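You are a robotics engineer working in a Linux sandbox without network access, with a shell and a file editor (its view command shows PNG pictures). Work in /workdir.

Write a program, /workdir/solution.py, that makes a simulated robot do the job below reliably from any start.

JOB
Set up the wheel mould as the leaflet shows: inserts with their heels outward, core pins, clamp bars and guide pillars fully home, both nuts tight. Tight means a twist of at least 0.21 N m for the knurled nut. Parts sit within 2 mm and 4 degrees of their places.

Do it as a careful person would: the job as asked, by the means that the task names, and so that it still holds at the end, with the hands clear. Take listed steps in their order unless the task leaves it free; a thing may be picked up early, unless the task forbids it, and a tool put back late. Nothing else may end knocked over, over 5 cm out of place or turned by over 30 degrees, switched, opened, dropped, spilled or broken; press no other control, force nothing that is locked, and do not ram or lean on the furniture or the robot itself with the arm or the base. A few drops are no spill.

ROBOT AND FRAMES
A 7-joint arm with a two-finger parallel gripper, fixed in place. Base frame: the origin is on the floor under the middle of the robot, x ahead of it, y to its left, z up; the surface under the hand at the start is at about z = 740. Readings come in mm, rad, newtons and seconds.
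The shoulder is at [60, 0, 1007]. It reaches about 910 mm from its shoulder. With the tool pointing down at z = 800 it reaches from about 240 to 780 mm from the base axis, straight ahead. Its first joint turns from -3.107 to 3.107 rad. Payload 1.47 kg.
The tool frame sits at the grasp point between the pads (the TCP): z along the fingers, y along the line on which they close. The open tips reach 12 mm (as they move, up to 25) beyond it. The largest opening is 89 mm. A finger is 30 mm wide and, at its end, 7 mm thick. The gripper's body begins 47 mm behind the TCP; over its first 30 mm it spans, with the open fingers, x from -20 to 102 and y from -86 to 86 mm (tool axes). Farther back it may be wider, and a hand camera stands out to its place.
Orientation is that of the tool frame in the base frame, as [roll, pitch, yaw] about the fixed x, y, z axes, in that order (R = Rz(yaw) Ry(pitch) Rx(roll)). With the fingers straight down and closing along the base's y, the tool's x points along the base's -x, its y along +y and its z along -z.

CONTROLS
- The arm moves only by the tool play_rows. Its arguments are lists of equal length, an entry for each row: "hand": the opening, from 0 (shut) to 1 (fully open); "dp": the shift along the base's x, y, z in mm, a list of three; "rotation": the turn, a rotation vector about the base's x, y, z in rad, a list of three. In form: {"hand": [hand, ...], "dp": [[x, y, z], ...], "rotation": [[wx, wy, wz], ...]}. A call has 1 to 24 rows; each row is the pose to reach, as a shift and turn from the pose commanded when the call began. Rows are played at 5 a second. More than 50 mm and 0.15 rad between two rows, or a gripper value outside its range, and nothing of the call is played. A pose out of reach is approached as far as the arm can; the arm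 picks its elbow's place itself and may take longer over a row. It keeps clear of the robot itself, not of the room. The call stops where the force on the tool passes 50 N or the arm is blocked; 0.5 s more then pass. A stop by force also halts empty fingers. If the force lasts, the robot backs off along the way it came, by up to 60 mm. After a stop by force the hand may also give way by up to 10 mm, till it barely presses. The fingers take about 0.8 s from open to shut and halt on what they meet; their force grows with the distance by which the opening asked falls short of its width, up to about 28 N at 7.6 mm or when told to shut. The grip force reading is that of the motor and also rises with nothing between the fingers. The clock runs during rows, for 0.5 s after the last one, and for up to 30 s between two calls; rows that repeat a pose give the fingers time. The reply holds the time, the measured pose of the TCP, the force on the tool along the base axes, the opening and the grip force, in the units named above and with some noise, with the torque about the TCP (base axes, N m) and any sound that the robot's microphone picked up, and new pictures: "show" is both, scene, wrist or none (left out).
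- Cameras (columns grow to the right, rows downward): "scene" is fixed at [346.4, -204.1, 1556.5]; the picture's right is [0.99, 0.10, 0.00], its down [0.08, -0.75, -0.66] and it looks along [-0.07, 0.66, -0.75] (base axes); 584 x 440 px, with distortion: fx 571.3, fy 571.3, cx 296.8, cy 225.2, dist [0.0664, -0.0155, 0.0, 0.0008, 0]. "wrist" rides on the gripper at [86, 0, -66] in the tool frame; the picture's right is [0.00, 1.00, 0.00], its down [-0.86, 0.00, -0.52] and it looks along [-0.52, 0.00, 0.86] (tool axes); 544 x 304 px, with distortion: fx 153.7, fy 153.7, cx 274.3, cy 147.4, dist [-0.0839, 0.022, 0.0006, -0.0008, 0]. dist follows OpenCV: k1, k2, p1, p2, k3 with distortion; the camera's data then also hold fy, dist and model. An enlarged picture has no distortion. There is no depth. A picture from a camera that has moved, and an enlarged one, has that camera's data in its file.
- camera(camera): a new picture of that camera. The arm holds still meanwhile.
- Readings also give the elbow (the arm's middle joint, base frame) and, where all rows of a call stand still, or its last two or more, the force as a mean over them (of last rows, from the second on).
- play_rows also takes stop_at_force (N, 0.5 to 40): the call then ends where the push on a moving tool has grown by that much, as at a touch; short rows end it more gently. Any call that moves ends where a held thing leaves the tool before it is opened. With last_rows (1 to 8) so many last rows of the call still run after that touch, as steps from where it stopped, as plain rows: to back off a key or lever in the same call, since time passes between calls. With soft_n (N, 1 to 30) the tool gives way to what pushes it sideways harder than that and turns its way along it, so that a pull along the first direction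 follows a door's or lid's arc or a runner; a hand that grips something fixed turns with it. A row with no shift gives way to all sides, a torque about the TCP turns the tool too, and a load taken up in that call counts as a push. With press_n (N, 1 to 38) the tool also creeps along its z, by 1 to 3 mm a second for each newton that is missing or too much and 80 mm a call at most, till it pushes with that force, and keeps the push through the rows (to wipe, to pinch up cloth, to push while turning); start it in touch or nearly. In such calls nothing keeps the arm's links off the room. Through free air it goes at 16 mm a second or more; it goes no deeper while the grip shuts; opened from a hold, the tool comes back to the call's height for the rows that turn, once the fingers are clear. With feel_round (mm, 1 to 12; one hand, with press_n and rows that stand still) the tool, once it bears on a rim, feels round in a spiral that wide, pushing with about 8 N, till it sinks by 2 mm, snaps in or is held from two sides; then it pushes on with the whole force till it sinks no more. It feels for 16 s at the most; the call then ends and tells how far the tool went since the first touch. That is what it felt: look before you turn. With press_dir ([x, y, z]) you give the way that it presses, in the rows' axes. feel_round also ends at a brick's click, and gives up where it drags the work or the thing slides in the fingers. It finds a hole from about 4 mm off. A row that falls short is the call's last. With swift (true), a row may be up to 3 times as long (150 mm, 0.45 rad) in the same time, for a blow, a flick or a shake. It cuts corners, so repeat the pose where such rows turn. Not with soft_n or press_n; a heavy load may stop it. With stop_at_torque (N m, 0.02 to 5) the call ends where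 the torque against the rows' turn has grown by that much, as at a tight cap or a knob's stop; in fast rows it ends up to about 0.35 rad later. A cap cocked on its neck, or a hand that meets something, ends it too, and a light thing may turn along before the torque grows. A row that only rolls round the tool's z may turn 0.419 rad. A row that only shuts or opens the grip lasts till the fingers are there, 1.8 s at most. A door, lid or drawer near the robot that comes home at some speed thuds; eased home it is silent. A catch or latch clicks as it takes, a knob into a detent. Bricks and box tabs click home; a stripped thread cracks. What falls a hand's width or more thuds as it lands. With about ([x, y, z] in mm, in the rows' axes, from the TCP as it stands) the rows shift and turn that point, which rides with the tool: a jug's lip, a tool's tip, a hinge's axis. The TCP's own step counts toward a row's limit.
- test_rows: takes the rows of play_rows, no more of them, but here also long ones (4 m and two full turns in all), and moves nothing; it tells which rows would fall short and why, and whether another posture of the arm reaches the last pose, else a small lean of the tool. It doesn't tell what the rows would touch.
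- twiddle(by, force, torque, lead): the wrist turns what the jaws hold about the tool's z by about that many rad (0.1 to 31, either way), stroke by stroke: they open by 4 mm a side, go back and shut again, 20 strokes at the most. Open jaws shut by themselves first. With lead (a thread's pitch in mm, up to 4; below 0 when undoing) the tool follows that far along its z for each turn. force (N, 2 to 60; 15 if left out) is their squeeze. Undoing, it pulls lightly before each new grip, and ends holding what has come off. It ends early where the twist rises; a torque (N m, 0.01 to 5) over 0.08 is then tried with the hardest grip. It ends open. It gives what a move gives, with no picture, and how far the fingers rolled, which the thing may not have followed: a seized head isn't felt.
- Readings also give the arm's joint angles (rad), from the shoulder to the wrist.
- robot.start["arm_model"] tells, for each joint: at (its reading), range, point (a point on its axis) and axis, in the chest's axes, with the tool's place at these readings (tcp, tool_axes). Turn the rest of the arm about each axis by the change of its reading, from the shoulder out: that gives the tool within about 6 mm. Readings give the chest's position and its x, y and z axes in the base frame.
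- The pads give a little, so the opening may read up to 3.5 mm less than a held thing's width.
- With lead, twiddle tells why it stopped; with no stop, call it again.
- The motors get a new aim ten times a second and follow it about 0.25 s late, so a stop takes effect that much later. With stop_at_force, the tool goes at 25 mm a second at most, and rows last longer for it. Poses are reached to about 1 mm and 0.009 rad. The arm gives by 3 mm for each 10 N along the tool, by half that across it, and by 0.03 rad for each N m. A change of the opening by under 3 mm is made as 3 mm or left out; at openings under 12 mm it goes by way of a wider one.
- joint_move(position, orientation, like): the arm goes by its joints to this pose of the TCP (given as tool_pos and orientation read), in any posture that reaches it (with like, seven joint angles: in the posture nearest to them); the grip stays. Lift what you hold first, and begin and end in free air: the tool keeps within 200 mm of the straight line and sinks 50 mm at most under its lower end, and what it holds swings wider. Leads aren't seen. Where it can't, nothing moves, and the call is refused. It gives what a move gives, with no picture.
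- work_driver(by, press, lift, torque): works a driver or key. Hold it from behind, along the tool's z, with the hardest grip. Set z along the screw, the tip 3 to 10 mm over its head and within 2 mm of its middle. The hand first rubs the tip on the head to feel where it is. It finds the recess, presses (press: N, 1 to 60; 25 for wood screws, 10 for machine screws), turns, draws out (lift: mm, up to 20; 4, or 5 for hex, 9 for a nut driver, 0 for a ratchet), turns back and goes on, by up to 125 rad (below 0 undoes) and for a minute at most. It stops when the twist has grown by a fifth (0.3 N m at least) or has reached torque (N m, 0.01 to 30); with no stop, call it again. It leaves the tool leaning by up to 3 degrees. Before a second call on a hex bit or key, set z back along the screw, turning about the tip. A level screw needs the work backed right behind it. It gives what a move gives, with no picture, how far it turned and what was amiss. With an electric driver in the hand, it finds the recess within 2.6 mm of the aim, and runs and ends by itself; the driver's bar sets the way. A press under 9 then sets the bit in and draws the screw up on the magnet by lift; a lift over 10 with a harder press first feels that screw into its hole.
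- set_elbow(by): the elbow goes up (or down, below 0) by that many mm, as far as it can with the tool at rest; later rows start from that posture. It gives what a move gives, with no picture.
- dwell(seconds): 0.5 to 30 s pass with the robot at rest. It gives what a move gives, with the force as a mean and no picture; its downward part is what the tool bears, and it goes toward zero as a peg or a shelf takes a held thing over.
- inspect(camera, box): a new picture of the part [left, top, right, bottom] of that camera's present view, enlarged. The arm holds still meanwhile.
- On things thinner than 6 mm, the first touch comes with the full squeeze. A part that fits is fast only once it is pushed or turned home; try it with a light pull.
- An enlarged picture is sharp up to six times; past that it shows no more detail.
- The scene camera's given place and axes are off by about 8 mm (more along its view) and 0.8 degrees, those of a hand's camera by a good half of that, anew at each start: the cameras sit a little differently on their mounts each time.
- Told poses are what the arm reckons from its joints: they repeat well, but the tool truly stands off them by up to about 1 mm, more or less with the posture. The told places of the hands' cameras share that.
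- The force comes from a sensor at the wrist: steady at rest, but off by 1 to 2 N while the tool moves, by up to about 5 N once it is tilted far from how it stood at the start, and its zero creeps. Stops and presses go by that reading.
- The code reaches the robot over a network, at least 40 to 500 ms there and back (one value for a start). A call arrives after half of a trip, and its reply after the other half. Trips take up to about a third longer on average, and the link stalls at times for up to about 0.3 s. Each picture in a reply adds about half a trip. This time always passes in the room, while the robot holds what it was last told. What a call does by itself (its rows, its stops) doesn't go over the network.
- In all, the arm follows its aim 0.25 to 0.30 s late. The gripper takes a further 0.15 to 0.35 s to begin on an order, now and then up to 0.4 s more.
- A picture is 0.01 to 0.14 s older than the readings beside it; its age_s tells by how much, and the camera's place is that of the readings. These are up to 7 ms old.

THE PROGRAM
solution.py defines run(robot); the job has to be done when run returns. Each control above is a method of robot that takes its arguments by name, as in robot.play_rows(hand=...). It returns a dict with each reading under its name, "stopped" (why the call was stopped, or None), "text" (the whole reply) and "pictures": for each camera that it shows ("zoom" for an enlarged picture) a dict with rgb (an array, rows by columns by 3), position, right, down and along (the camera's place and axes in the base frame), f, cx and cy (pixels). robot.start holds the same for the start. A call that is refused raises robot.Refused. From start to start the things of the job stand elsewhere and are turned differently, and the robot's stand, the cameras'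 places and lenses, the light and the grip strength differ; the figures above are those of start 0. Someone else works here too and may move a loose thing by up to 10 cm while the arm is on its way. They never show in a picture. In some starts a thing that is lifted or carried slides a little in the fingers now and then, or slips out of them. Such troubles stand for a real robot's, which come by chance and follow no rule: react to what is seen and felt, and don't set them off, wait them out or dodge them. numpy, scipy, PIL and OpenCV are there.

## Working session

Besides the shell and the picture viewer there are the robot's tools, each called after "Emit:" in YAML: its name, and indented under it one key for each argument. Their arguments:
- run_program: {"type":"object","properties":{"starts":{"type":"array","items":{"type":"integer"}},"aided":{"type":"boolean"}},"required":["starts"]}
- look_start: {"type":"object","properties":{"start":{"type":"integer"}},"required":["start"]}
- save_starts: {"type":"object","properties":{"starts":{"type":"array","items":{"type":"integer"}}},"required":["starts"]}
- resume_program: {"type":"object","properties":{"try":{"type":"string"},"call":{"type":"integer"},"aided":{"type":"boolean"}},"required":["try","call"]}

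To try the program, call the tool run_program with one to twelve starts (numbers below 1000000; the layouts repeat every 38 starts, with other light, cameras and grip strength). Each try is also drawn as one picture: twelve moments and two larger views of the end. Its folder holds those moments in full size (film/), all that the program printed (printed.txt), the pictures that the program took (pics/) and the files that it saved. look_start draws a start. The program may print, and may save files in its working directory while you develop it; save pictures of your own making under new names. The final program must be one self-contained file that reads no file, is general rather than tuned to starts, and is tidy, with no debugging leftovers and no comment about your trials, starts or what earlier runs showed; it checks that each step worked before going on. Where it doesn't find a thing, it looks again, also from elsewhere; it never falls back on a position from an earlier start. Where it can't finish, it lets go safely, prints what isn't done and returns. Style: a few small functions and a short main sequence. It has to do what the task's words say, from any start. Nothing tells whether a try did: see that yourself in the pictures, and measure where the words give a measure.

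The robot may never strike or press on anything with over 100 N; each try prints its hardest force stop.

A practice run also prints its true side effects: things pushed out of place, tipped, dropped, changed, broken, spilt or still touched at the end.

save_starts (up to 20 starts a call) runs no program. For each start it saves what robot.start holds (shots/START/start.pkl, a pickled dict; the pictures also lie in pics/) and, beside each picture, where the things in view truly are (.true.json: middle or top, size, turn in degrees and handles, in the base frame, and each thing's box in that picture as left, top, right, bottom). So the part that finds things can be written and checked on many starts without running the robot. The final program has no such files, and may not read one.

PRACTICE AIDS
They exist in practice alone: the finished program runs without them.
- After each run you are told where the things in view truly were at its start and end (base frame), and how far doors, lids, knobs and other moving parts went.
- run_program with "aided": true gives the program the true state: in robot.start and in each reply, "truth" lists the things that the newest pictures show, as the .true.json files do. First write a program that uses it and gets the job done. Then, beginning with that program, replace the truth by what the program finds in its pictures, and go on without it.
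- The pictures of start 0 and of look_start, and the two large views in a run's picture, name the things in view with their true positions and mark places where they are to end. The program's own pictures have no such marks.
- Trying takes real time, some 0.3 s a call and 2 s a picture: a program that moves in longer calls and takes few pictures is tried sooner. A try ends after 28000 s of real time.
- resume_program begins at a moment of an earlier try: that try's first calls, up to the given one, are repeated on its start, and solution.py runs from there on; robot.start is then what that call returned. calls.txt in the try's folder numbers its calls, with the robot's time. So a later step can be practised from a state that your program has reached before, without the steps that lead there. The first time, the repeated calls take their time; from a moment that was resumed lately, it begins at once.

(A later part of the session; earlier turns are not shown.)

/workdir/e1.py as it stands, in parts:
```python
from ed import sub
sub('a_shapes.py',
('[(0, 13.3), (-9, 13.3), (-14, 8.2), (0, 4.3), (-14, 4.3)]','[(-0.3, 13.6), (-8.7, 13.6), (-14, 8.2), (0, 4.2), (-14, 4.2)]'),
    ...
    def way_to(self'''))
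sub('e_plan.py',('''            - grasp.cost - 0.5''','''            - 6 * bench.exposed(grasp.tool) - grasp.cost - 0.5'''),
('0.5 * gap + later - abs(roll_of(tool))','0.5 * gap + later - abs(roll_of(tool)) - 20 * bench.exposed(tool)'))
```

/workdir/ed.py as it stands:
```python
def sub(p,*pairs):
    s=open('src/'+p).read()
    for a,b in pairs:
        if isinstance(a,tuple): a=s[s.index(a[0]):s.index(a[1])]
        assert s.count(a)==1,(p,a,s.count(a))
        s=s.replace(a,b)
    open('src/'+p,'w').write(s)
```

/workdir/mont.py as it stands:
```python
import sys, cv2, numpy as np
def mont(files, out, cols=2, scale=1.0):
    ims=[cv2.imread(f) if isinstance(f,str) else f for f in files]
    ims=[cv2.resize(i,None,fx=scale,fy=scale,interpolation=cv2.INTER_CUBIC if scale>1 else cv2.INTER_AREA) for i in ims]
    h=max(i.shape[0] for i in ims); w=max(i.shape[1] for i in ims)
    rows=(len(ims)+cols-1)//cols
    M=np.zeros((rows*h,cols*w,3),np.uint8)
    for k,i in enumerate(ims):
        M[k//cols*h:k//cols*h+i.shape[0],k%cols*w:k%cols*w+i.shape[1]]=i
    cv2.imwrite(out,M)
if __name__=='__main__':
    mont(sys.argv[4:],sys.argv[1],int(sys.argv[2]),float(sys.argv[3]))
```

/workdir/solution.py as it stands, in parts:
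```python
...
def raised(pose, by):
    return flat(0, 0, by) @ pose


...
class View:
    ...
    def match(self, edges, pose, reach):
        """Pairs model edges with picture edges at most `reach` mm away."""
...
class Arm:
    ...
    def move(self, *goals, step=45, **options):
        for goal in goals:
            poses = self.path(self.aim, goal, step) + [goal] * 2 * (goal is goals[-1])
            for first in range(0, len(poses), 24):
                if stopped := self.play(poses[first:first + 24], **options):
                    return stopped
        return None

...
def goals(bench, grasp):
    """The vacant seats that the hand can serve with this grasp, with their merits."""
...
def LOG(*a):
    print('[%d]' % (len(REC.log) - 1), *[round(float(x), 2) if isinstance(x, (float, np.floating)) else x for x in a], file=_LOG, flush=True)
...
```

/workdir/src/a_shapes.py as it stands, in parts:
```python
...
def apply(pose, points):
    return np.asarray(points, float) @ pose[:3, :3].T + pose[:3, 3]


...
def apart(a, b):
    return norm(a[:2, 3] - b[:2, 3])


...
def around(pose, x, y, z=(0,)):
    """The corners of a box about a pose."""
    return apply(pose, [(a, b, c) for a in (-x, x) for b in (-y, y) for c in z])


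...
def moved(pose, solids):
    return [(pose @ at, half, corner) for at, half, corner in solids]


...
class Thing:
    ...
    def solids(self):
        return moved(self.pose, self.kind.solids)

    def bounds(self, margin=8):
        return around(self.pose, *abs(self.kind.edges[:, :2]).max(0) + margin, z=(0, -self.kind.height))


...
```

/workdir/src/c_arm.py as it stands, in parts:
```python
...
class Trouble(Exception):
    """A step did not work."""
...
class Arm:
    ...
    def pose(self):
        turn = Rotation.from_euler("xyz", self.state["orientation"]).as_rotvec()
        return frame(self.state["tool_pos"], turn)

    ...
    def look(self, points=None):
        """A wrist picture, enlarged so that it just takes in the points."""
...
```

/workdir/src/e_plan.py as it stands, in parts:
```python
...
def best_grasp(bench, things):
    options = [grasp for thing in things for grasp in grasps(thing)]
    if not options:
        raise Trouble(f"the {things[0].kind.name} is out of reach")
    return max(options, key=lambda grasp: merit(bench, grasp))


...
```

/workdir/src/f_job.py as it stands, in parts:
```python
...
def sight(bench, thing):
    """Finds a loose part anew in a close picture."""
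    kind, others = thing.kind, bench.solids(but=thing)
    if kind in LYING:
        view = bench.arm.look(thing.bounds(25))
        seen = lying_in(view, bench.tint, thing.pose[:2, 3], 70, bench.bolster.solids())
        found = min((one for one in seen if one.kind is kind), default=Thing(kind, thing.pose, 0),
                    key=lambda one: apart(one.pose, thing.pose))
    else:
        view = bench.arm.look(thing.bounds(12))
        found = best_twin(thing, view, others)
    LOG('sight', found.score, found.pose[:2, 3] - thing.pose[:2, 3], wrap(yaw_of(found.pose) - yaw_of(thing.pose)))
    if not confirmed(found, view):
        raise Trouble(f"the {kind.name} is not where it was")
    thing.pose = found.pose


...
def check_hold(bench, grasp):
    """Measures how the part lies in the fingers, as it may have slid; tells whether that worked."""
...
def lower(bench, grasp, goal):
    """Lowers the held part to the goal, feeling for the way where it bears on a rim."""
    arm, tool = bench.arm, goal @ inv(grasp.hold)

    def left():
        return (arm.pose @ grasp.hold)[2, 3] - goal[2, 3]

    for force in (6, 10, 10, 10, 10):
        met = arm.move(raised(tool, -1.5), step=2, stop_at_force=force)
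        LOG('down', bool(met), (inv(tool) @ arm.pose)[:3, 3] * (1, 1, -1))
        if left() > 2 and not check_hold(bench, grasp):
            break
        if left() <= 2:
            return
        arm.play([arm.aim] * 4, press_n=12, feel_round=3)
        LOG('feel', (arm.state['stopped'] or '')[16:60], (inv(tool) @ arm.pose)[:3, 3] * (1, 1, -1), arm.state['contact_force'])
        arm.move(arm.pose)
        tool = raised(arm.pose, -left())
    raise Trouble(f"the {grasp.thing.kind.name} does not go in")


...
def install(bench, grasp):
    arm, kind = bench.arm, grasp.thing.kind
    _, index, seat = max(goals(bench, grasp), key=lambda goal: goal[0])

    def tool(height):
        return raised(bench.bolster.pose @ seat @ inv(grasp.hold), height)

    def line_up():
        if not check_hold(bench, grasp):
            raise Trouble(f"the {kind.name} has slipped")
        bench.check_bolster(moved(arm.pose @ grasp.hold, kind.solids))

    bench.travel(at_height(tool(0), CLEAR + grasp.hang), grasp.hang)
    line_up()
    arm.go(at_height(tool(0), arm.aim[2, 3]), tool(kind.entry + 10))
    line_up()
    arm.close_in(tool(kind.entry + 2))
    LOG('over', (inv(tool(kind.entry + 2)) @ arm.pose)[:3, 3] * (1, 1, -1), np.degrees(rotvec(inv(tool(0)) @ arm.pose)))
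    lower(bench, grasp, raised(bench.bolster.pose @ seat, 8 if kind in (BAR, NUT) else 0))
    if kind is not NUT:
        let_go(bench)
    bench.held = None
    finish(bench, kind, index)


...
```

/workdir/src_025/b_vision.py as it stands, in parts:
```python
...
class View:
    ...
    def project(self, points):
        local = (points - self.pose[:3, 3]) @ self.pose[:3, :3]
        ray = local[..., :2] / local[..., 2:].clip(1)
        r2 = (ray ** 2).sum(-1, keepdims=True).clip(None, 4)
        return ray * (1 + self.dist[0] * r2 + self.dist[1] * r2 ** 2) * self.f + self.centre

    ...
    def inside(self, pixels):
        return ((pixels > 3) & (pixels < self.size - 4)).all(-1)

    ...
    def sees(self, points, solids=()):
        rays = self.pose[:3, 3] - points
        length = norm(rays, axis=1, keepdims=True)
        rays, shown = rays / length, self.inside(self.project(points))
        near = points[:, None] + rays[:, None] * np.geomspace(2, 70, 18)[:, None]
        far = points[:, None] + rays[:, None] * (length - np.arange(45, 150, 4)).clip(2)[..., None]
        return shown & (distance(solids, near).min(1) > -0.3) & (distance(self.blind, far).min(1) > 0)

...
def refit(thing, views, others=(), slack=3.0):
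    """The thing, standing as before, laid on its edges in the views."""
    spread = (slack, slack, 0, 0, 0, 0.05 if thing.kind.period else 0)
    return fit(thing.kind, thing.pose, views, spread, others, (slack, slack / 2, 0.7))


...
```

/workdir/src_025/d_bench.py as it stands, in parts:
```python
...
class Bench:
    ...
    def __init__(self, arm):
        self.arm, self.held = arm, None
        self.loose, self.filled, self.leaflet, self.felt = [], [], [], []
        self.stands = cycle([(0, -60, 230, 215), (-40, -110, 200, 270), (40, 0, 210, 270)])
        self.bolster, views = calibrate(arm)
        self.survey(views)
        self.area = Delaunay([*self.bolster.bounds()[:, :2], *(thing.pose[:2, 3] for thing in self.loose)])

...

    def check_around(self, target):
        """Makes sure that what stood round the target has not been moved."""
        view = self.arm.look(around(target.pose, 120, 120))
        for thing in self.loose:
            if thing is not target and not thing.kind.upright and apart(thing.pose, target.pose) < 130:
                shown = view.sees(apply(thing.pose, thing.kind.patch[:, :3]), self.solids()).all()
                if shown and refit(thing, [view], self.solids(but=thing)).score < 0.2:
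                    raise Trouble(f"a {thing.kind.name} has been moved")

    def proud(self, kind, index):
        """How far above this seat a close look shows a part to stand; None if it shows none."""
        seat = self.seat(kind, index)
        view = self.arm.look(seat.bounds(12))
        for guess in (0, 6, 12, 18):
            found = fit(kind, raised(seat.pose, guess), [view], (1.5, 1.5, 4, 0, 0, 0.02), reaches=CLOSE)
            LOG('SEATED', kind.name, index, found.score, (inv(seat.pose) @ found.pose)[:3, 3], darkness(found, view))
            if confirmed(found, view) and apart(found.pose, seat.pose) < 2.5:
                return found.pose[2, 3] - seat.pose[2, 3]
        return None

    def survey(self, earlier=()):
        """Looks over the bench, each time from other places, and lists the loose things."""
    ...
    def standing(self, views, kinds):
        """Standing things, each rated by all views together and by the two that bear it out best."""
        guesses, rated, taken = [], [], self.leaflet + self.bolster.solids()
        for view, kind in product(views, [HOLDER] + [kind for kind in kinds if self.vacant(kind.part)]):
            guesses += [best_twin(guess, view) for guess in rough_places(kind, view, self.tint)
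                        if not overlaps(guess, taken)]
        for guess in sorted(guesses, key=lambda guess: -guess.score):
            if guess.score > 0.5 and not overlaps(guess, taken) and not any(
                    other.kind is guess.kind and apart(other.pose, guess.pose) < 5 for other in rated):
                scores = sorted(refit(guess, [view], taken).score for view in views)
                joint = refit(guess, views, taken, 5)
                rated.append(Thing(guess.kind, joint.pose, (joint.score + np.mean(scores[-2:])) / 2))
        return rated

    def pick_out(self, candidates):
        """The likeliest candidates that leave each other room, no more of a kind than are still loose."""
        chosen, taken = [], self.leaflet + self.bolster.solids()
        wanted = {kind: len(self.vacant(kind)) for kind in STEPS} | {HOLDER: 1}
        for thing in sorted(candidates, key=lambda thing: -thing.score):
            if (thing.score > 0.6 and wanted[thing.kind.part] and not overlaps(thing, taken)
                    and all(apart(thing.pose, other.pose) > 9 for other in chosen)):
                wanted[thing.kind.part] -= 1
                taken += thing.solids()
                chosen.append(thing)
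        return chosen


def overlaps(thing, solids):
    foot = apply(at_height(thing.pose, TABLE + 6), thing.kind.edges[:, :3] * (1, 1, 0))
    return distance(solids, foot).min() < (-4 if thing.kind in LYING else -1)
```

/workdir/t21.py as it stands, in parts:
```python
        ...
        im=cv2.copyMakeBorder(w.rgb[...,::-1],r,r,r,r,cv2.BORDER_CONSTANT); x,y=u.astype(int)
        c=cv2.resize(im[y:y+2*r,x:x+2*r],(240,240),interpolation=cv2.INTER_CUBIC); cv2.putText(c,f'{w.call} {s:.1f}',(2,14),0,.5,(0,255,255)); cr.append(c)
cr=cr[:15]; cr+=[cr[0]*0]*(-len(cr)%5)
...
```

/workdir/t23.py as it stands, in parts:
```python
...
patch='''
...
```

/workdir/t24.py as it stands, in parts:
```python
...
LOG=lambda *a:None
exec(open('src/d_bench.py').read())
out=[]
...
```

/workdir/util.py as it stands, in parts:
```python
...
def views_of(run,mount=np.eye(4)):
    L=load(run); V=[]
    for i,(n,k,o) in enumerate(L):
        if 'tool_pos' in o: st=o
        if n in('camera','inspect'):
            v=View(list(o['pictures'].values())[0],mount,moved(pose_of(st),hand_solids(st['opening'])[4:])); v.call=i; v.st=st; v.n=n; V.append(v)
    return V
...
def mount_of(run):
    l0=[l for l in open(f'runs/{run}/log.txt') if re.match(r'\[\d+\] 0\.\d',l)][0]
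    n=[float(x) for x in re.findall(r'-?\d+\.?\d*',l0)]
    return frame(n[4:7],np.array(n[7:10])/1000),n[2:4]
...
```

```bash
cd /workdir && export OMP_NUM_THREADS=1 && python3 - <<'E'
from ed import sub
sub('d_bench.py',
('self.loose, self.filled, self.leaflet, self.felt = [], [], [], []','self.loose, self.doubted, self.filled, self.leaflet, self.felt = [], [], [], [], []'),
(("    def check_around(self, target):","    def proud("),
'''    def doubt(self, thing):
        self.loose.remove(thing)
        self.doubted.append(thing)
        raise Trouble(f"a {thing.kind.name} is not where it was")

    def check_around(self, target):
        """Makes sure that what stood round the target has not been moved."""
        view = self.arm.look(around(target.pose, 120, 120))
        for thing in self.loose:
            near = thing is not target and apart(thing.pose, target.pose) < 130
            if near and not thing.kind.upright and not thing.among(self.doubted):
                shown = view.sees(apply(thing.pose, thing.kind.patch[:, :3]), self.solids()).all()
                if shown and refit(thing, [view], self.solids(but=thing)).score < 0.2:
                    self.doubt(thing)

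'''),
('''not overlaps(guess, taken) and not any(
                    other.kind is guess.kind and apart(other.pose, guess.pose) < 5 for other in rated):''',
'''not overlaps(guess, taken) and not guess.among(rated):'''),
('''        chosen, taken = [], self.leaflet + self.bolster.solids()
''','''        def credit(thing):
            return thing.score + 0.15 * thing.among(self.loose)

        chosen, taken = [], self.leaflet + self.bolster.solids()
'''),
('''        for thing in sorted(candidates, key=lambda thing: -thing.score):
            if (thing.score > 0.6 and''','''        for thing in sorted(candidates + [replace(old, score=0.46) for old in self.loose], key=credit, reverse=True):
            if (credit(thing) > 0.6 and'''))
sub('a_shapes.py',('''    def bounds(self, margin=8):''','''    def among(self, things):
        return any(other.kind is self.kind and apart(other.pose, self.pose) < 5 for other in things)

    def bounds(self, margin=8):'''))
sub('f_job.py',('''        raise Trouble(f"the {kind.name} is not where it was")
''','''        bench.doubt(thing)
'''))
E
sed -n '/def pick_out/,/return chosen/p' src/d_bench.py; sh b.sh
```

```text
    def pick_out(self, candidates):
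        """The likeliest candidates that leave each other room, no more of a kind than are still loose."""
        def credit(thing):
            return thing.score + 0.15 * thing.among(self.loose)

        chosen, taken = [], self.leaflet + self.bolster.solids()
        wanted = {kind: len(self.vacant(kind)) for kind in STEPS} | {HOLDER: 1}
        for thing in sorted(candidates + [replace(old, score=0.46) for old in self.loose], key=credit, reverse=True):
            if (credit(thing) > 0.6 and wanted[thing.kind.part] and not overlaps(thing, taken)
                    and all(apart(thing.pose, other.pose) > 9 for other in chosen)):
                wanted[thing.kind.part] -= 1
                taken += thing.solids()
                chosen.append(thing)
        return chosen
1412 solution.py
```

```bash
cd /workdir && export OMP_NUM_THREADS=1 && python3 - <<'E'
from ed import sub
sub('d_bench.py',
('''    def doubt(self, thing):
        self.loose.remove(thing)
        self.doubted.append(thing)
        raise Trouble(f"a {thing.kind.name} is not where it was")
''','''    def doubt(self, thing, why="is not where it was"):
        """Strikes a thing off the list, and so calls for a new survey."""
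        self.loose.remove(thing)
        self.doubted.append(thing)
        raise Trouble(f"a {thing.kind.name} {why}")
'''))
sub('e_plan.py',('''        raise Trouble(f"the {things[0].kind.name} is out of reach")''','''        bench.doubt(things[0], "is out of reach")'''))
E
sh b.sh; grep -n "best_grasp(" src/*.py; sed -n '/^\[58[0-9]\]/,/^\[61[0-9]\]/p' runs/027_start116/log.txt | cut -c1-120 | head -8;  sed -n '/^\[71\]/,/^\[123\]/p' runs/027_start116/log.txt | cut -c1-120
```

```text
1413 solution.py
src/e_plan.py:89:def best_grasp(bench, things):
src/f_job.py:27:    grasp = best_grasp(bench, standing or bench.waiting(kind))
src/f_job.py:31:        grasp = best_grasp(bench, in_the_way)
src/f_job.py:36:    return best_grasp(bench, [grasp.thing])
[581] SEATED guide pillar 1 1.0 [ 0.15  0.19 -0.08] 1.0
[584] sight 0.9 [-0.05 -0.45] 0.0
[585] GRASP guide pillar 17.95 True [155.86 584.62] -0.1 0.0 53.75
[588] sight 0.95 [-0.2  -0.12] 0.0
[592] STOP play_rows stopped in row 5: the held thing left the tool; the commanded pose is now the measured one
[592] TROUBLE the arm was stopped in row 5: the held thing left the tool 0.0
[613] follow 0.85 [-0.15  0.65 -0.21]
[71] GRASP insert 17.33 True [ 78.11 562.03] -1.33 0.0 11.73
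[75] sight 0.93 [-0.44 -0.33] -0.0
[81] hand insert 0.91 [-0.07 -0.06  0.11] [-0.06 -0.07 -0.22] 36.0
[82] bolster 0.69 [ 0.65 -0.03]
[84] STOP play_rows stopped in row 3: the held thing left the tool; the commanded pose is now the measured one
[84] TROUBLE the arm was stopped in row 3: the held thing left the tool 0.0
[91] elbow -0.67
[93] elbow -0.25
[108] follow 0.95 [-0.94 -0.44 -0.12]
[108] survey 14 ['nut0.78', 'lar0.74', 'ert0.73', 'lar0.73']
[112] SEATED insert 0 0.31 [-0.85  2.81  5.38] 0
[112] SEATED insert 0 0.38 [-0.93 -1.5   7.49] 0
[112] SEATED insert 0 0.29 [-1.03 -0.41 12.27] 0.05
[112] SEATED insert 0 0.29 [-1.1  -1.21 14.39] 0
[117] SEATED insert 1 0.91 [ 0.16 -0.12  0.42] 0.6
[119] SEATED insert 1 0.92 [ 0.31 -0.44  0.87] 0.53
[122] sight 0.95 [0.03 0.52] -0.01
[123] GRASP insert 6.61 False [193.75 546.71] 0.76 0.0 8.99
```

```bash
cd /workdir && export OMP_NUM_THREADS=1 && python3 - <<'E'
from ed import sub
sub('f_job.py',
('''        met = arm.move(raised(tool, -1.5), step=2, stop_at_force=force)
        LOG('down', bool(met), (inv''','''        arm.move(raised(tool, -1.5), step=2, stop_at_force=force)
        LOG('down', bool(arm.state['stopped']), (inv'''),
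('''        if left() > 2 and not check_hold(bench, grasp):
            break
''','''        if left() > 2 and not check_hold(bench, grasp):
            break
'''),
('''    _, index, seat = max(goals(bench, grasp), key=lambda goal: goal[0])
''','''    options = list(goals(bench, grasp))
    if not options:
        raise Trouble(f"the seat of the {kind.name} is out of reach")
    _, index, seat = max(options, key=lambda goal: goal[0])
'''))
E
cat > clean.py <<'E'
import glob,re
s=''.join(open(f).read() for f in sorted(glob.glob('/workdir/src/*.py')))
s=''.join(l for l in s.splitlines(True) if not re.match(r'\s*LOG\(',l))
assert 'LOG' not in s
compile(s,'solution.py','exec'); open('/workdir/solution.py','w').write(s)
print(len(s.splitlines()),'lines; longest',max(map(len,s.splitlines())))
E
python3 clean.py; python3 -m pyflakes solution.py 2>&1 | head; python3 -m pycodestyle --max-line-length=120 solution.py 2>&1 | head; sh b.sh
```

```text
1372 lines; longest 119
python3.13: No module named pyflakes
python3.13: No module named pycodestyle
1416 solution.py
```

Emit:
run_program:
  starts: [120,121,122,123,124,125,126,127,128,129,130,131]

```text
start 120: the program ran to its end; ended at 929 s after 441 calls; force stops 0; side effects: none; picture: runs/028_start120/film.png
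truly, at the start (base frame, mm): cavity insert middle [218.0, 557.0, 753.0], turned 127.0 degrees; core pin middle [553.0, 340.0, 755.0], turned -122.0 degrees; cavity insert middle [30.0, 464.0, 753.0], turned 121.0 degrees; core pin middle [430.0, 118.0, 755.0], turned -174.0 degrees; cavity insert middle [318.0, 549.0, 753.0], turned -53.0 degrees; core pin middle [589.0, 170.0, 755.0], turned 143.0 degrees; cavity insert middle [94.0, 387.0, 753.0], turned 170.0 degrees; core pin middle [586.0, 386.0, 755.0], turned -151.0 degrees; clamp bar middle [405.0, 247.0, 746.0], turned 131.0 degrees; guide pillar middle [203.0, 356.0, 775.0], turned -17.0 degrees; clamp bar middle [309.0, 185.0, 746.0], turned -1.0 degrees; guide pillar middle [204.0, 453.0, 775.0], turned -54.0 degrees; knurled nut middle [225.0, 260.0, 747.0], turned -102.0 degrees; knurled nut middle [492.0, 174.0, 747.0], turned 79.0 degrees; mould bolster middle [359.0, 387.0, 767.0], turned -45.0 degrees
truly, at the end (base frame, mm): cavity insert middle [352.0, 422.0, 767.0], turned 136.0 degrees; core pin middle [391.0, 382.0, 775.0], turned -47.0 degrees; cavity insert middle [314.0, 384.0, 767.0], turned 135.0 degrees; core pin middle [316.0, 382.0, 775.0], turned 171.0 degrees; cavity insert middle [355.0, 342.0, 767.0], turned -45.0 degrees; core pin middle [354.0, 419.0, 775.0], turned 129.0 degrees; cavity insert middle [393.0, 380.0, 767.0], turned -45.0 degrees; core pin middle [353.0, 344.0, 775.0], turned -76.0 degrees; clamp bar middle [313.0, 422.0, 774.0], turned 135.0 degrees; guide pillar middle [445.0, 353.0, 779.0], turned -2.0 degrees; clamp bar middle [394.0, 342.0, 774.0], turned -46.0 degrees; guide pillar middle [262.0, 411.0, 779.0], turned -10.0 degrees; knurled nut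 middle [396.0, 340.0, 787.0], turned -79.0 degrees; knurled nut middle [311.0, 424.0, 787.0], turned 41.0 degrees; mould bolster middle [359.0, 387.0, 767.0], turned -45.0 degrees; core pin holder middle [527.0, 265.0, 750.0], turned -45.0 degrees
The wheel mould is set up.
real 721 calls 442

start 121: the program ran to its end; ended at 1097 s after 464 calls; force stops 0; side effects: none; picture: runs/028_start121/film.png
truly, at the start (base frame, mm): cavity insert middle [374.0, 557.0, 753.0], turned 56.0 degrees; core pin middle [568.0, 130.0, 755.0], turned 127.0 degrees; cavity insert middle [298.0, 437.0, 753.0], turned -154.0 degrees; core pin middle [673.0, 222.0, 755.0], turned 99.0 degrees; cavity insert middle [389.0, 386.0, 753.0], turned -138.0 degrees; core pin middle [767.0, 101.0, 755.0], turned -140.0 degrees; cavity insert middle [232.0, 373.0, 753.0], turned 56.0 degrees; core pin middle [696.0, 60.0, 755.0], turned -106.0 degrees; clamp bar middle [286.0, 262.0, 746.0], turned 28.0 degrees; guide pillar middle [360.0, 177.0, 775.0], turned -77.0 degrees; clamp bar middle [529.0, 85.0, 746.0], turned 17.0 degrees; guide pillar middle [298.0, 329.0, 775.0], turned -35.0 degrees; knurled nut middle [470.0, 143.0, 747.0], turned 35.0 degrees; knurled nut middle [399.0, 250.0, 747.0], turned 96.0 degrees
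truly, at the end (base frame, mm): cavity insert middle [531.0, 236.0, 767.0], turned -45.0 degrees; core pin middle [531.0, 313.0, 775.0], turned -158.0 degrees; cavity insert middle [529.0, 315.0, 767.0], turned 135.0 degrees; core pin middle [493.0, 275.0, 775.0], turned 145.0 degrees; cavity insert middle [491.0, 277.0, 767.0], turned 135.0 degrees; core pin middle [568.0, 277.0, 775.0], turned 175.0 degrees; cavity insert middle [570.0, 275.0, 767.0], turned -45.0 degrees; core pin middle [529.0, 238.0, 775.0], turned -30.0 degrees; clamp bar middle [571.0, 236.0, 774.0], turned -45.0 degrees; guide pillar middle [439.0, 305.0, 779.0], turned -122.0 degrees; clamp bar middle [490.0, 316.0, 774.0], turned 135.0 degrees; guide pillar middle [621.0, 247.0, 779.0], turned -20.0 degrees; knurled nut middle [573.0, 234.0, 787.0], turned -33.0 degrees; knurled nut middle [488.0, 318.0, 787.0], turned 34.0 degrees; mould bolster middle [536.0, 281.0, 767.0], turned -45.0 degrees; core pin holder middle [704.0, 159.0, 750.0], turned -45.0 degrees
The wheel mould is set up.
real 745 calls 465

start 122: the program ran to its end; ended at 1573 s after 665 calls; force stops 0; side effects: none; picture: runs/028_start122/film.png
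truly, at the start (base frame, mm): cavity insert middle [321.0, 386.0, 753.0], turned -41.0 degrees; core pin middle [379.0, 309.0, 755.0], turned 143.0 degrees; cavity insert middle [177.0, 779.0, 753.0], turned -15.0 degrees; core pin middle [419.0, 603.0, 755.0], turned -166.0 degrees; cavity insert middle [80.0, 588.0, 753.0], turned 72.0 degrees; core pin middle [343.0, 332.0, 755.0], turned -108.0 degrees; cavity insert middle [124.0, 482.0, 753.0], turned -39.0 degrees; core pin middle [326.0, 285.0, 755.0], turned 58.0 degrees; clamp bar middle [253.0, 359.0, 746.0], turned 39.0 degrees; guide pillar middle [186.0, 543.0, 775.0], turned -24.0 degrees; clamp bar middle [457.0, 362.0, 746.0], turned -50.0 degrees; guide pillar middle [205.0, 459.0, 775.0], turned -68.0 degrees; knurled nut middle [403.0, 204.0, 747.0], turned 138.0 degrees; knurled nut middle [591.0, 293.0, 747.0], turned 165.0 degrees; mould bolster middle [394.0, 493.0, 767.0], turned -45.0 degrees; core pin holder middle [562.0, 371.0, 750.0], turned -45.0 degrees
truly, at the end (base frame, mm): cavity insert middle [428.0, 487.0, 767.0], turned -46.0 degrees; core pin middle [388.0, 451.0, 775.0], turned 146.0 degrees; cavity insert middle [387.0, 528.0, 767.0], turned 135.0 degrees; core pin middle [426.0, 489.0, 775.0], turned -121.0 degrees; cavity insert middle [349.0, 489.0, 767.0], turned 135.0 degrees; core pin middle [351.0, 487.0, 775.0], turned -142.0 degrees; cavity insert middle [390.0, 448.0, 767.0], turned -45.0 degrees; core pin middle [389.0, 526.0, 775.0], turned 13.0 degrees; clamp bar middle [348.0, 528.0, 774.0], turned 135.0 degrees; guide pillar middle [298.0, 517.0, 779.0], turned 22.0 degrees; clamp bar middle [429.0, 447.0, 774.0], turned -45.0 degrees; guide pillar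 middle [480.0, 459.0, 779.0], turned 90.0 degrees; knurled nut middle [431.0, 446.0, 787.0], turned -171.0 degrees; knurled nut middle [346.0, 530.0, 787.0], turned -144.0 degrees; mould bolster middle [394.0, 493.0, 767.0], turned -45.0 degrees; core pin holder middle [562.0, 371.0, 750.0], turned -45.0 degrees
The wheel mould is set up.
real 1217 calls 666

start 123: the program ran to its end; ended at 1068 s after 467 calls; force stops 0; side effects: none; picture: runs/028_start123/film.png
truly, at the start (base frame, mm): cavity insert middle [148.0, 707.0, 753.0], turned -55.0 degrees; core pin middle [430.0, 221.0, 755.0], turned -164.0 degrees; cavity insert middle [-16.0, 485.0, 753.0], turned 118.0 degrees; core pin middle [408.0, 377.0, 755.0], turned -28.0 degrees; cavity insert middle [47.0, 606.0, 753.0], turned 0.0 degrees; core pin middle [332.0, 564.0, 755.0], turned 114.0 degrees; cavity insert middle [210.0, 627.0, 753.0], turned 169.0 degrees; core pin middle [170.0, 397.0, 755.0], turned 108.0 degrees; clamp bar middle [132.0, 335.0, 746.0], turned -128.0 degrees; guide pillar middle [32.0, 444.0, 775.0], turned -68.0 degrees; clamp bar middle [293.0, 200.0, 746.0], turned 100.0 degrees; guide pillar middle [90.0, 535.0, 775.0], turned -46.0 degrees; knurled nut middle [339.0, 288.0, 747.0], turned 33.0 degrees; knurled nut middle [384.0, 263.0, 747.0], turned 53.0 degrees; red tape gun middle [-161.0, 737.0, 769.0], turned -25.0 degrees
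truly, at the end (base frame, mm): cavity insert middle [282.0, 492.0, 767.0], turned 135.0 degrees; core pin middle [245.0, 452.0, 775.0], turned -179.0 degrees; cavity insert middle [243.0, 454.0, 767.0], turned 135.0 degrees; core pin middle [320.0, 454.0, 775.0], turned 47.0 degrees; cavity insert middle [322.0, 452.0, 767.0], turned -45.0 degrees; core pin middle [284.0, 490.0, 775.0], turned 39.0 degrees; cavity insert middle [284.0, 413.0, 767.0], turned -45.0 degrees; core pin middle [282.0, 416.0, 775.0], turned 154.0 degrees; clamp bar middle [323.0, 412.0, 774.0], turned -45.0 degrees; guide pillar middle [374.0, 424.0, 779.0], turned -53.0 degrees; clamp bar middle [242.0, 493.0, 774.0], turned 135.0 degrees; guide pillar middle [191.0, 482.0, 779.0], turned -120.0 degrees; knurled nut middle [325.0, 410.0, 787.0], turned -36.0 degrees; knurled nut middle [240.0, 495.0, 787.0], turned 45.0 degrees; mould bolster middle [288.0, 458.0, 767.0], turned -45.0 degrees; core pin holder middle [456.0, 336.0, 750.0], turned -45.0 degrees
The wheel mould is set up.
real 771 calls 468

start 124: the program ran to its end; ended at 918 s after 460 calls; force stops 0; side effects: none; picture: runs/028_start124/film.png
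truly, at the start (base frame, mm): cavity insert middle [420.0, 238.0, 753.0], turned 104.0 degrees; core pin middle [726.0, 184.0, 755.0], turned 153.0 degrees; cavity insert middle [439.0, 111.0, 753.0], turned -54.0 degrees; core pin middle [677.0, 44.0, 755.0], turned 120.0 degrees; cavity insert middle [744.0, 74.0, 753.0], turned -85.0 degrees; core pin middle [728.0, -8.0, 755.0], turned 61.0 degrees; cavity insert middle [537.0, 476.0, 753.0], turned 61.0 degrees; core pin middle [554.0, -29.0, 755.0], turned 67.0 degrees; clamp bar middle [520.0, 221.0, 746.0], turned 7.0 degrees; guide pillar middle [598.0, 395.0, 775.0], turned -122.0 degrees; clamp bar middle [461.0, 33.0, 746.0], turned 65.0 degrees; guide pillar middle [426.0, 385.0, 775.0], turned -85.0 degrees; knurled nut middle [751.0, 232.0, 747.0], turned 17.0 degrees; knurled nut middle [530.0, -102.0, 747.0], turned -127.0 degrees
truly, at the end (base frame, mm): cavity insert middle [647.0, 199.0, 767.0], turned 90.0 degrees; core pin middle [647.0, 196.0, 775.0], turned -147.0 degrees; cavity insert middle [647.0, 141.0, 767.0], turned -90.0 degrees; core pin middle [593.0, 144.0, 775.0], turned 90.0 degrees; cavity insert middle [593.0, 141.0, 767.0], turned -90.0 degrees; core pin middle [648.0, 144.0, 775.0], turned 151.0 degrees; cavity insert middle [593.0, 199.0, 767.0], turned 90.0 degrees; core pin middle [593.0, 196.0, 775.0], turned 36.0 degrees; clamp bar middle [620.0, 113.0, 774.0], turned -90.0 degrees; guide pillar middle [576.0, 255.0, 779.0], turned 178.0 degrees; clamp bar middle [620.0, 227.0, 774.0], turned 90.0 degrees; guide pillar middle [664.0, 85.0, 779.0], turned -175.0 degrees; knurled nut middle [620.0, 230.0, 787.0], turned 53.0 degrees; knurled nut middle [620.0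, 110.0, 787.0], turned -177.0 degrees; mould bolster middle [628.0, 170.0, 767.0], turned -90.0 degrees; mould leaflet middle [905.0, 214.0, 873.0], turned -94.0 degrees
The wheel mould is set up.
real 740 calls 461

start 125: the program ran to its end; ended at 901 s after 443 calls; force stops 0; side effects: none; picture: runs/028_start125/film.png
truly, at the start (base frame, mm): cavity insert middle [406.0, 180.0, 753.0], turned -127.0 degrees; core pin middle [481.0, -124.0, 755.0], turned 135.0 degrees; cavity insert middle [555.0, 461.0, 753.0], turned -26.0 degrees; core pin middle [623.0, 144.0, 755.0], turned -79.0 degrees; cavity insert middle [449.0, 393.0, 753.0], turned 87.0 degrees; core pin middle [627.0, 65.0, 755.0], turned -105.0 degrees; cavity insert middle [342.0, 414.0, 753.0], turned 114.0 degrees; core pin middle [539.0, 34.0, 755.0], turned 84.0 degrees; clamp bar middle [353.0, 321.0, 746.0], turned 176.0 degrees; guide pillar middle [478.0, 307.0, 775.0], turned -65.0 degrees; clamp bar middle [340.0, 52.0, 746.0], turned -163.0 degrees; guide pillar middle [457.0, 465.0, 775.0], turned -115.0 degrees; knurled nut middle [487.0, -79.0, 747.0], turned 98.0 degrees; knurled nut middle [424.0, 61.0, 747.0], turned -34.0 degrees; mould bolster middle [528.0, 170.0, 767.0], turned -90.0 degrees; core pin holder middle [560.0, -35.0, 750.0], turned -90.0 degrees
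truly, at the end (base frame, mm): cavity insert middle [493.0, 141.0, 767.0], turned -90.0 degrees; core pin middle [547.0, 144.0, 775.0], turned -135.0 degrees; cavity insert middle [547.0, 141.0, 767.0], turned -90.0 degrees; core pin middle [493.0, 144.0, 775.0], turned -23.0 degrees; cavity insert middle [493.0, 199.0, 767.0], turned 90.0 degrees; core pin middle [547.0, 196.0, 775.0], turned -166.0 degrees; cavity insert middle [547.0, 199.0, 767.0], turned 90.0 degrees; core pin middle [494.0, 195.0, 775.0], turned 54.0 degrees; clamp bar middle [520.0, 227.0, 774.0], turned 90.0 degrees; guide pillar middle [476.0, 255.0, 779.0], turned -5.0 degrees; clamp bar middle [520.0, 112.0, 774.0], turned -90.0 degrees; guide pillar middle [564.0, 85.0, 779.0], turned 155.0 degrees; knurled nut middle [520.0, 110.0, 787.0], turned 40.0 degrees; knurled nut middle [520.0, 230.0, 787.0], turned 2.0 degrees; mould bolster middle [528.0, 170.0, 767.0], turned -90.0 degrees; core pin holder middle [560.0, -35.0, 750.0], turned -90.0 degrees
The wheel mould is set up.
real 707 calls 444

start 126: the program ran to its end; ended at 992 s after 481 calls; force stops 0; side effects: none; picture: runs/028_start126/film.png
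truly, at the start (base frame, mm): cavity insert middle [78.0, 597.0, 753.0], turned 12.0 degrees; core pin middle [470.0, 250.0, 755.0], turned 30.0 degrees; cavity insert middle [174.0, 692.0, 753.0], turned 62.0 degrees; core pin middle [432.0, 418.0, 755.0], turned -120.0 degrees; cavity insert middle [157.0, 552.0, 753.0], turned -133.0 degrees; core pin middle [325.0, 296.0, 755.0], turned -161.0 degrees; cavity insert middle [128.0, 757.0, 753.0], turned 4.0 degrees; core pin middle [255.0, 298.0, 755.0], turned -158.0 degrees; clamp bar middle [185.0, 338.0, 746.0], turned 163.0 degrees; guide pillar middle [139.0, 380.0, 775.0], turned -31.0 degrees; clamp bar middle [297.0, 190.0, 746.0], turned -111.0 degrees; guide pillar middle [15.0, 576.0, 775.0], turned -41.0 degrees; knurled nut middle [390.0, 153.0, 747.0], turned -93.0 degrees; knurled nut middle [540.0, 425.0, 747.0], turned 164.0 degrees; core pin holder middle [456.0, 336.0, 750.0], turned -45.0 degrees; mould bolster middle [288.0, 458.0, 767.0], turned -45.0 degrees
truly, at the end (base frame, mm): cavity insert middle [243.0, 454.0, 767.0], turned 135.0 degrees; core pin middle [245.0, 452.0, 775.0], turned 15.0 degrees; cavity insert middle [322.0, 451.0, 767.0], turned -45.0 degrees; core pin middle [320.0, 453.0, 775.0], turned -165.0 degrees; cavity insert middle [284.0, 413.0, 767.0], turned -45.0 degrees; core pin middle [282.0, 415.0, 775.0], turned -86.0 degrees; cavity insert middle [281.0, 492.0, 767.0], turned 135.0 degrees; core pin middle [283.0, 490.0, 775.0], turned 156.0 degrees; clamp bar middle [242.0, 493.0, 774.0], turned 134.0 degrees; guide pillar middle [374.0, 424.0, 779.0], turned -106.0 degrees; clamp bar middle [323.0, 412.0, 774.0], turned -45.0 degrees; guide pillar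 middle [192.0, 481.0, 779.0], turned -116.0 degrees; knurled nut middle [240.0, 495.0, 787.0], turned -134.0 degrees; knurled nut middle [325.0, 410.0, 787.0], turned 94.0 degrees; mould bolster middle [288.0, 458.0, 767.0], turned -45.0 degrees; mould leaflet middle [428.0, 711.0, 873.0], turned -34.0 degrees
The wheel mould is set up.
real 742 calls 482

start 127: the program ran to its end; ended at 1232 s after 515 calls; force stops 0; side effects: none; picture: runs/028_start127/film.png
truly, at the start (base frame, mm): cavity insert middle [430.0, 470.0, 753.0], turned 125.0 degrees; core pin middle [161.0, 595.0, 755.0], turned -59.0 degrees; cavity insert middle [131.0, 653.0, 753.0], turned -23.0 degrees; core pin middle [331.0, 341.0, 755.0], turned 154.0 degrees; cavity insert middle [-25.0, 491.0, 753.0], turned 116.0 degrees; core pin middle [290.0, 356.0, 755.0], turned 22.0 degrees; cavity insert middle [164.0, 731.0, 753.0], turned -162.0 degrees; core pin middle [397.0, 525.0, 755.0], turned -13.0 degrees; clamp bar middle [55.0, 431.0, 746.0], turned 77.0 degrees; guide pillar middle [104.0, 493.0, 775.0], turned -42.0 degrees; clamp bar middle [183.0, 357.0, 746.0], turned -149.0 degrees; guide pillar middle [5.0, 564.0, 775.0], turned -40.0 degrees; knurled nut middle [317.0, 597.0, 747.0], turned -107.0 degrees; knurled nut middle [290.0, 205.0, 747.0], turned -93.0 degrees; core pin holder middle [421.0, 371.0, 750.0], turned -45.0 degrees; mould bolster middle [253.0, 493.0, 767.0], turned -45.0 degrees
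truly, at the end (base frame, mm): cavity insert middle [208.0, 489.0, 767.0], turned 135.0 degrees; core pin middle [285.0, 488.0, 775.0], turned -15.0 degrees; cavity insert middle [248.0, 448.0, 767.0], turned -45.0 degrees; core pin middle [210.0, 487.0, 775.0], turned 109.0 degrees; cavity insert middle [246.0, 528.0, 767.0], turned 135.0 degrees; core pin middle [248.0, 525.0, 775.0], turned -84.0 degrees; cavity insert middle [287.0, 486.0, 767.0], turned -45.0 degrees; core pin middle [246.0, 451.0, 775.0], turned 33.0 degrees; clamp bar middle [288.0, 447.0, 774.0], turned -45.0 degrees; guide pillar middle [157.0, 517.0, 779.0], turned 3.0 degrees; clamp bar middle [207.0, 528.0, 774.0], turned 135.0 degrees; guide pillar middle [338.0, 459.0, 779.0], turned -26.0 degrees; knurled nut middle [205.0, 530.0, 787.0], turned -176.0 degrees; knurled nut middle [290.0, 445.0, 787.0], turned -46.0 degrees; mould bolster middle [253.0, 493.0, 767.0], turned -45.0 degrees; core pin holder middle [421.0, 371.0, 750.0], turned -45.0 degrees
The wheel mould is set up.
real 991 calls 516

start 128: the program ran to its end; ended at 1161 s after 563 calls; force stops 0; side effects: none; picture: runs/028_start128/film.png
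truly, at the start (base frame, mm): cavity insert middle [151.0, 645.0, 753.0], turned -90.0 degrees; core pin middle [349.0, 348.0, 755.0], turned -52.0 degrees; cavity insert middle [88.0, 592.0, 753.0], turned -168.0 degrees; core pin middle [628.0, 434.0, 755.0], turned 179.0 degrees; cavity insert middle [303.0, 681.0, 753.0], turned -140.0 degrees; core pin middle [176.0, 491.0, 755.0], turned 55.0 degrees; cavity insert middle [525.0, 569.0, 753.0], turned -31.0 degrees; core pin middle [310.0, 327.0, 755.0], turned 78.0 degrees; clamp bar middle [249.0, 659.0, 746.0], turned -131.0 degrees; guide pillar middle [218.0, 549.0, 775.0], turned -68.0 degrees; clamp bar middle [430.0, 269.0, 746.0], turned 50.0 degrees; guide pillar middle [177.0, 572.0, 775.0], turned -47.0 degrees; knurled nut middle [280.0, 447.0, 747.0], turned 132.0 degrees; knurled nut middle [511.0, 279.0, 747.0], turned -144.0 degrees; red tape gun middle [-54.0, 772.0, 769.0], turned -25.0 degrees
truly, at the end (base frame, mm): cavity insert middle [390.0, 449.0, 767.0], turned -45.0 degrees; core pin middle [391.0, 308.0, 753.0], turned 176.0 degrees; cavity insert middle [428.0, 487.0, 767.0], turned -45.0 degrees; core pin middle [388.0, 451.0, 775.0], turned -106.0 degrees; cavity insert middle [387.0, 528.0, 767.0], turned 135.0 degrees; core pin middle [389.0, 526.0, 775.0], turned -19.0 degrees; cavity insert middle [349.0, 490.0, 767.0], turned 135.0 degrees; core pin middle [427.0, 489.0, 775.0], turned 123.0 degrees; clamp bar middle [249.0, 659.0, 746.0], turned -131.0 degrees; guide pillar middle [218.0, 549.0, 775.0], turned -68.0 degrees; clamp bar middle [430.0, 269.0, 746.0], turned 50.0 degrees; guide pillar middle [177.0, 572.0, 775.0], turned -47.0 degrees; knurled nut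 middle [280.0, 447.0, 747.0], turned 132.0 degrees; knurled nut middle [511.0, 279.0, 747.0], turned -144.0 degrees; mould bolster middle [394.0, 493.0, 767.0], turned -45.0 degrees; core pin holder middle [562.0, 371.0, 750.0], turned -45.0 degrees
Stopped, as no way was found to fit the core pin. Not fitted: 1 x core pin, 2 x clamp bar, 2 x knurled nut, 2 x guide pillar
real 1099 calls 564

start 129: the program ran to its end; ended at 1370 s after 576 calls; force stops 0; side effects: none; picture: runs/028_start129/film.png
truly, at the start (base frame, mm): cavity insert middle [53.0, 480.0, 753.0], turned -124.0 degrees; core pin middle [245.0, 325.0, 755.0], turned -84.0 degrees; cavity insert middle [135.0, 641.0, 753.0], turned 39.0 degrees; core pin middle [259.0, 386.0, 755.0], turned -125.0 degrees; cavity insert middle [263.0, 579.0, 753.0], turned -107.0 degrees; core pin middle [302.0, 325.0, 755.0], turned -173.0 degrees; cavity insert middle [204.0, 664.0, 753.0], turned -20.0 degrees; core pin middle [506.0, 425.0, 755.0], turned 56.0 degrees; clamp bar middle [414.0, 242.0, 746.0], turned 130.0 degrees; guide pillar middle [243.0, 435.0, 775.0], turned -31.0 degrees; clamp bar middle [379.0, 146.0, 746.0], turned -130.0 degrees; guide pillar middle [131.0, 491.0, 775.0], turned -9.0 degrees; knurled nut middle [356.0, 276.0, 747.0], turned 63.0 degrees; knurled nut middle [628.0, 363.0, 747.0], turned -27.0 degrees; core pin holder middle [527.0, 336.0, 750.0], turned -45.0 degrees; mould bolster middle [359.0, 458.0, 767.0], turned -45.0 degrees
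truly, at the end (base frame, mm): cavity insert middle [393.0, 451.0, 767.0], turned -45.0 degrees; core pin middle [391.0, 454.0, 775.0], turned -39.0 degrees; cavity insert middle [314.0, 454.0, 767.0], turned 135.0 degrees; core pin middle [355.0, 490.0, 775.0], turned 160.0 degrees; cavity insert middle [355.0, 413.0, 767.0], turned -45.0 degrees; core pin middle [353.0, 415.0, 775.0], turned -128.0 degrees; cavity insert middle [352.0, 492.0, 767.0], turned 135.0 degrees; core pin middle [316.0, 452.0, 775.0], turned 72.0 degrees; clamp bar middle [313.0, 493.0, 774.0], turned 135.0 degrees; guide pillar middle [262.0, 482.0, 779.0], turned -79.0 degrees; clamp bar middle [395.0, 412.0, 774.0], turned -46.0 degrees; guide pillar middle [445.0, 424.0, 779.0], turned -84.0 degrees; knurled nut middle [311.0, 495.0, 787.0], turned 116.0 degrees; knurled nut middle [396.0, 410.0, 787.0], turned 25.0 degrees; mould bolster middle [359.0, 458.0, 767.0], turned -45.0 degrees; mould leaflet middle [478.0, 672.0, 873.0], turned -45.0 degrees
The wheel mould is set up.
real 1214 calls 577

start 130: the program ran to its end; ended at 904 s after 453 calls; force stops 0; side effects: none; picture: runs/028_start130/film.png
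truly, at the start (base frame, mm): cavity insert middle [106.0, 447.0, 753.0], turned 100.0 degrees; core pin middle [418.0, 577.0, 755.0], turned -83.0 degrees; cavity insert middle [235.0, 365.0, 753.0], turned -161.0 degrees; core pin middle [319.0, 322.0, 755.0], turned -94.0 degrees; cavity insert middle [193.0, 587.0, 753.0], turned -179.0 degrees; core pin middle [501.0, 330.0, 755.0], turned -104.0 degrees; cavity insert middle [335.0, 632.0, 753.0], turned 110.0 degrees; core pin middle [445.0, 159.0, 755.0], turned 98.0 degrees; clamp bar middle [72.0, 532.0, 746.0], turned -51.0 degrees; guide pillar middle [224.0, 517.0, 775.0], turned -44.0 degrees; clamp bar middle [531.0, 177.0, 746.0], turned 103.0 degrees; guide pillar middle [175.0, 401.0, 775.0], turned -6.0 degrees; knurled nut middle [295.0, 255.0, 747.0], turned 126.0 degrees; knurled nut middle [607.0, 377.0, 747.0], turned 91.0 degrees; red tape gun middle [-54.0, 702.0, 769.0], turned -25.0 degrees; shipping label middle [85.0, 799.0, 815.0], turned -45.0 degrees
truly, at the end (base frame, mm): cavity insert middle [350.0, 419.0, 767.0], turned 135.0 degrees; core pin middle [426.0, 418.0, 775.0], turned -38.0 degrees; cavity insert middle [390.0, 378.0, 767.0], turned -45.0 degrees; core pin middle [352.0, 417.0, 775.0], turned -140.0 degrees; cavity insert middle [428.0, 416.0, 767.0], turned -45.0 degrees; core pin middle [388.0, 380.0, 775.0], turned -149.0 degrees; cavity insert middle [388.0, 457.0, 767.0], turned 135.0 degrees; core pin middle [390.0, 455.0, 775.0], turned 82.0 degrees; clamp bar middle [429.0, 376.0, 774.0], turned -45.0 degrees; guide pillar middle [480.0, 388.0, 779.0], turned -29.0 degrees; clamp bar middle [348.0, 458.0, 774.0], turned 135.0 degrees; guide pillar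 middle [298.0, 446.0, 779.0], turned 39.0 degrees; knurled nut middle [346.0, 460.0, 787.0], turned 55.0 degrees; knurled nut middle [431.0, 375.0, 787.0], turned 83.0 degrees; mould bolster middle [394.0, 422.0, 767.0], turned -45.0 degrees; core pin holder middle [562.0, 301.0, 750.0], turned -45.0 degrees
The wheel mould is set up.
real 701 calls 454

start 131: the program ran to its end; ended at 1228 s after 575 calls; force stops 0; side effects: none; picture: runs/028_start131/film.png
truly, at the start (base frame, mm): cavity insert middle [19.0, 628.0, 753.0], turned -61.0 degrees; core pin middle [291.0, 722.0, 755.0], turned 61.0 degrees; cavity insert middle [206.0, 707.0, 753.0], turned 67.0 degrees; core pin middle [375.0, 397.0, 755.0], turned -35.0 degrees; cavity insert middle [97.0, 491.0, 753.0], turned -27.0 degrees; core pin middle [321.0, 435.0, 755.0], turned -121.0 degrees; cavity insert middle [160.0, 798.0, 753.0], turned 63.0 degrees; core pin middle [406.0, 382.0, 755.0], turned -126.0 degrees; clamp bar middle [159.0, 581.0, 746.0], turned 134.0 degrees; guide pillar middle [190.0, 553.0, 775.0], turned -29.0 degrees; clamp bar middle [268.0, 380.0, 746.0], turned 157.0 degrees; guide pillar middle [55.0, 703.0, 775.0], turned -34.0 degrees; knurled nut middle [535.0, 377.0, 747.0], turned -55.0 degrees; knurled nut middle [482.0, 342.0, 747.0], turned -89.0 degrees; mould bolster middle [323.0, 564.0, 767.0], turned -45.0 degrees
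truly, at the end (base frame, mm): cavity insert middle [319.0, 519.0, 767.0], turned -45.0 degrees; core pin middle [281.0, 558.0, 775.0], turned 16.0 degrees; cavity insert middle [279.0, 560.0, 767.0], turned 135.0 degrees; core pin middle [317.0, 521.0, 775.0], turned 40.0 degrees; cavity insert middle [357.0, 557.0, 767.0], turned -45.0 degrees; core pin middle [318.0, 596.0, 775.0], turned -46.0 degrees; cavity insert middle [316.0, 598.0, 767.0], turned 135.0 degrees; core pin middle [355.0, 560.0, 775.0], turned 9.0 degrees; clamp bar middle [358.0, 518.0, 774.0], turned -45.0 degrees; guide pillar middle [409.0, 530.0, 779.0], turned -104.0 degrees; clamp bar middle [277.0, 599.0, 774.0], turned 135.0 degrees; guide pillar middle [227.0, 588.0, 779.0], turned -109.0 degrees; knurled nut middle [276.0, 601.0, 787.0], turned -6.0 degrees; knurled nut middle [360.0, 516.0, 787.0], turned -160.0 degrees; mould bolster middle [323.0, 564.0, 767.0], turned -45.0 degrees; core pin holder middle [491.0, 442.0, 750.0], turned -45.0 degrees
The wheel mould is set up.
real 906 calls 576
```

```bash
cd /workdir && export OMP_NUM_THREADS=1; for d in runs/028_start*; do echo "== $d"; grep -E "TROUBLE|SOUND|Trouble|Error" $d/log.txt | cut -c1-110 | head -12; done; grep -E "GRASP (core|fall|upt)|survey" runs/028_start128/log.txt | cut -c1-110
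cat > crops.py <<'E'
from util import *
run=sys.argv[1]; p=np.array(eval(sys.argv[2]),float); a,b=int(sys.argv[3]),int(sys.argv[4]); m,_=mount_of(run); V=views_of(run,m); cr=[]
for w in [v for v in V if v.n=='inspect' and a<v.call<b]:
    u=w.project(p)
    if w.inside(u) and w.sees(p[None])[0]:
        s=w.f/norm(w.pose[:3,3]-p); r=int(32*s)
        im=cv2.copyMakeBorder(w.rgb[...,::-1],r,r,r,r,cv2.BORDER_CONSTANT); x,y=u.astype(int)
        c=cv2.resize(im[y:y+2*r,x:x+2*r],(200,200),interpolation=cv2.INTER_CUBIC); cv2.putText(c,f'{w.call} {s:.1f}',(2,14),0,.5,(0,0,255)); cr.append(c)
cr=cr[:12]; cr+=[cr[0]*0]*(-len(cr)%6)
cv2.imwrite('v/a.png',np.vstack([np.hstack(cr[i:i+6]) for i in range(0,len(cr),6)]))
E
python3 crops.py 028_start128 391,308,753 330 480
```

```text
== runs/028_start120
== runs/028_start121
== runs/028_start122
[52] TROUBLE the arm was stopped in row 5: the held thing left the tool 0.0
[264] TROUBLE the arm was stopped in row 5: the held thing left the tool 0.0
[369] TROUBLE the fingers missed the fallen core pin 28.0
[597] TROUBLE the arm was stopped in row 4: the held thing left the tool 0.0
== runs/028_start123
== runs/028_start124
== runs/028_start125
== runs/028_start126
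== runs/028_start127
[45] TROUBLE a insert is not where it was 42.9
== runs/028_start128
[234] TROUBLE the arm was stopped in row 4: the held thing left the tool 0.0
[329] TROUBLE a core pin is out of reach 20.8
[352] TROUBLE no core pin is to be seen 20.8
[374] TROUBLE no core pin is to be seen 20.8
[399] TROUBLE a upturned core pin is out of reach 88.8
[423] TROUBLE no core pin is to be seen 21.2
[445] TROUBLE no core pin is to be seen 20.4
[470] TROUBLE a upturned core pin is out of reach 88.8
[494] TROUBLE no core pin is to be seen 20.4
[516] TROUBLE no core pin is to be seen 21.2
[537] TROUBLE a core pin is out of reach 88.8
== runs/028_start129
[101] TROUBLE a insert is not where it was 42.8
[164] TROUBLE the arm was stopped in row 5: the held thing left the tool 1.5
[202] TROUBLE the fingers met something beside the tumbled insert 42.8
== runs/028_start130
== runs/028_start131
[399] TROUBLE a clamp bar is not where it was 31.9
[42] survey 15 ['ert0.81', 'pin0.81', 'pin0.79', 'bar0.72']
[199] GRASP core pin 17.98 True [175.27 490.14] -0.03 0.0 23.37
[226] GRASP core pin 17.95 True [348.95 347.53] -0.09 0.0 20.28
[255] survey 10 ['nut0.82', 'pin0.78', 'pin0.78', 'pin0.70']
[259] GRASP core pin 17.94 True [309.5  326.42] 0.13 0.0 57.23
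[286] GRASP core pin 8.94 False [628.15 434.64] -0.13 0.2 37.13
[306] GRASP core pin 17.95 True [317.48 357.89] 0.1 0.0 53.37
[349] survey 7 ['nut0.83', 'lar0.83', 'nut0.82', 'lar0.76']
[371] survey 7 ['der0.86', 'lar0.83', 'nut0.83', 'bar0.66']
[399] survey 8 ['bar0.86', 'lar0.85', 'nut0.81', 'pin0.69']
[420] survey 7 ['nut0.86', 'nut0.84', 'bar0.83', 'lar0.78']
[442] survey 7 ['bar0.87', 'nut0.86', 'lar0.86', 'bar0.70']
[470] survey 8 ['lar0.88', 'bar0.87', 'nut0.85', 'pin0.73']
[491] survey 7 ['bar0.83', 'nut0.82', 'lar0.81', 'lar0.71']
[513] survey 7 ['bar0.86', 'nut0.85', 'nut0.85', 'bar0.69']
[537] survey 8 ['lar0.86', 'bar0.85', 'nut0.85', 'pin0.72']
[559] survey 7 ['nut0.86', 'nut0.83', 'lar0.82', 'lar0.75']
```

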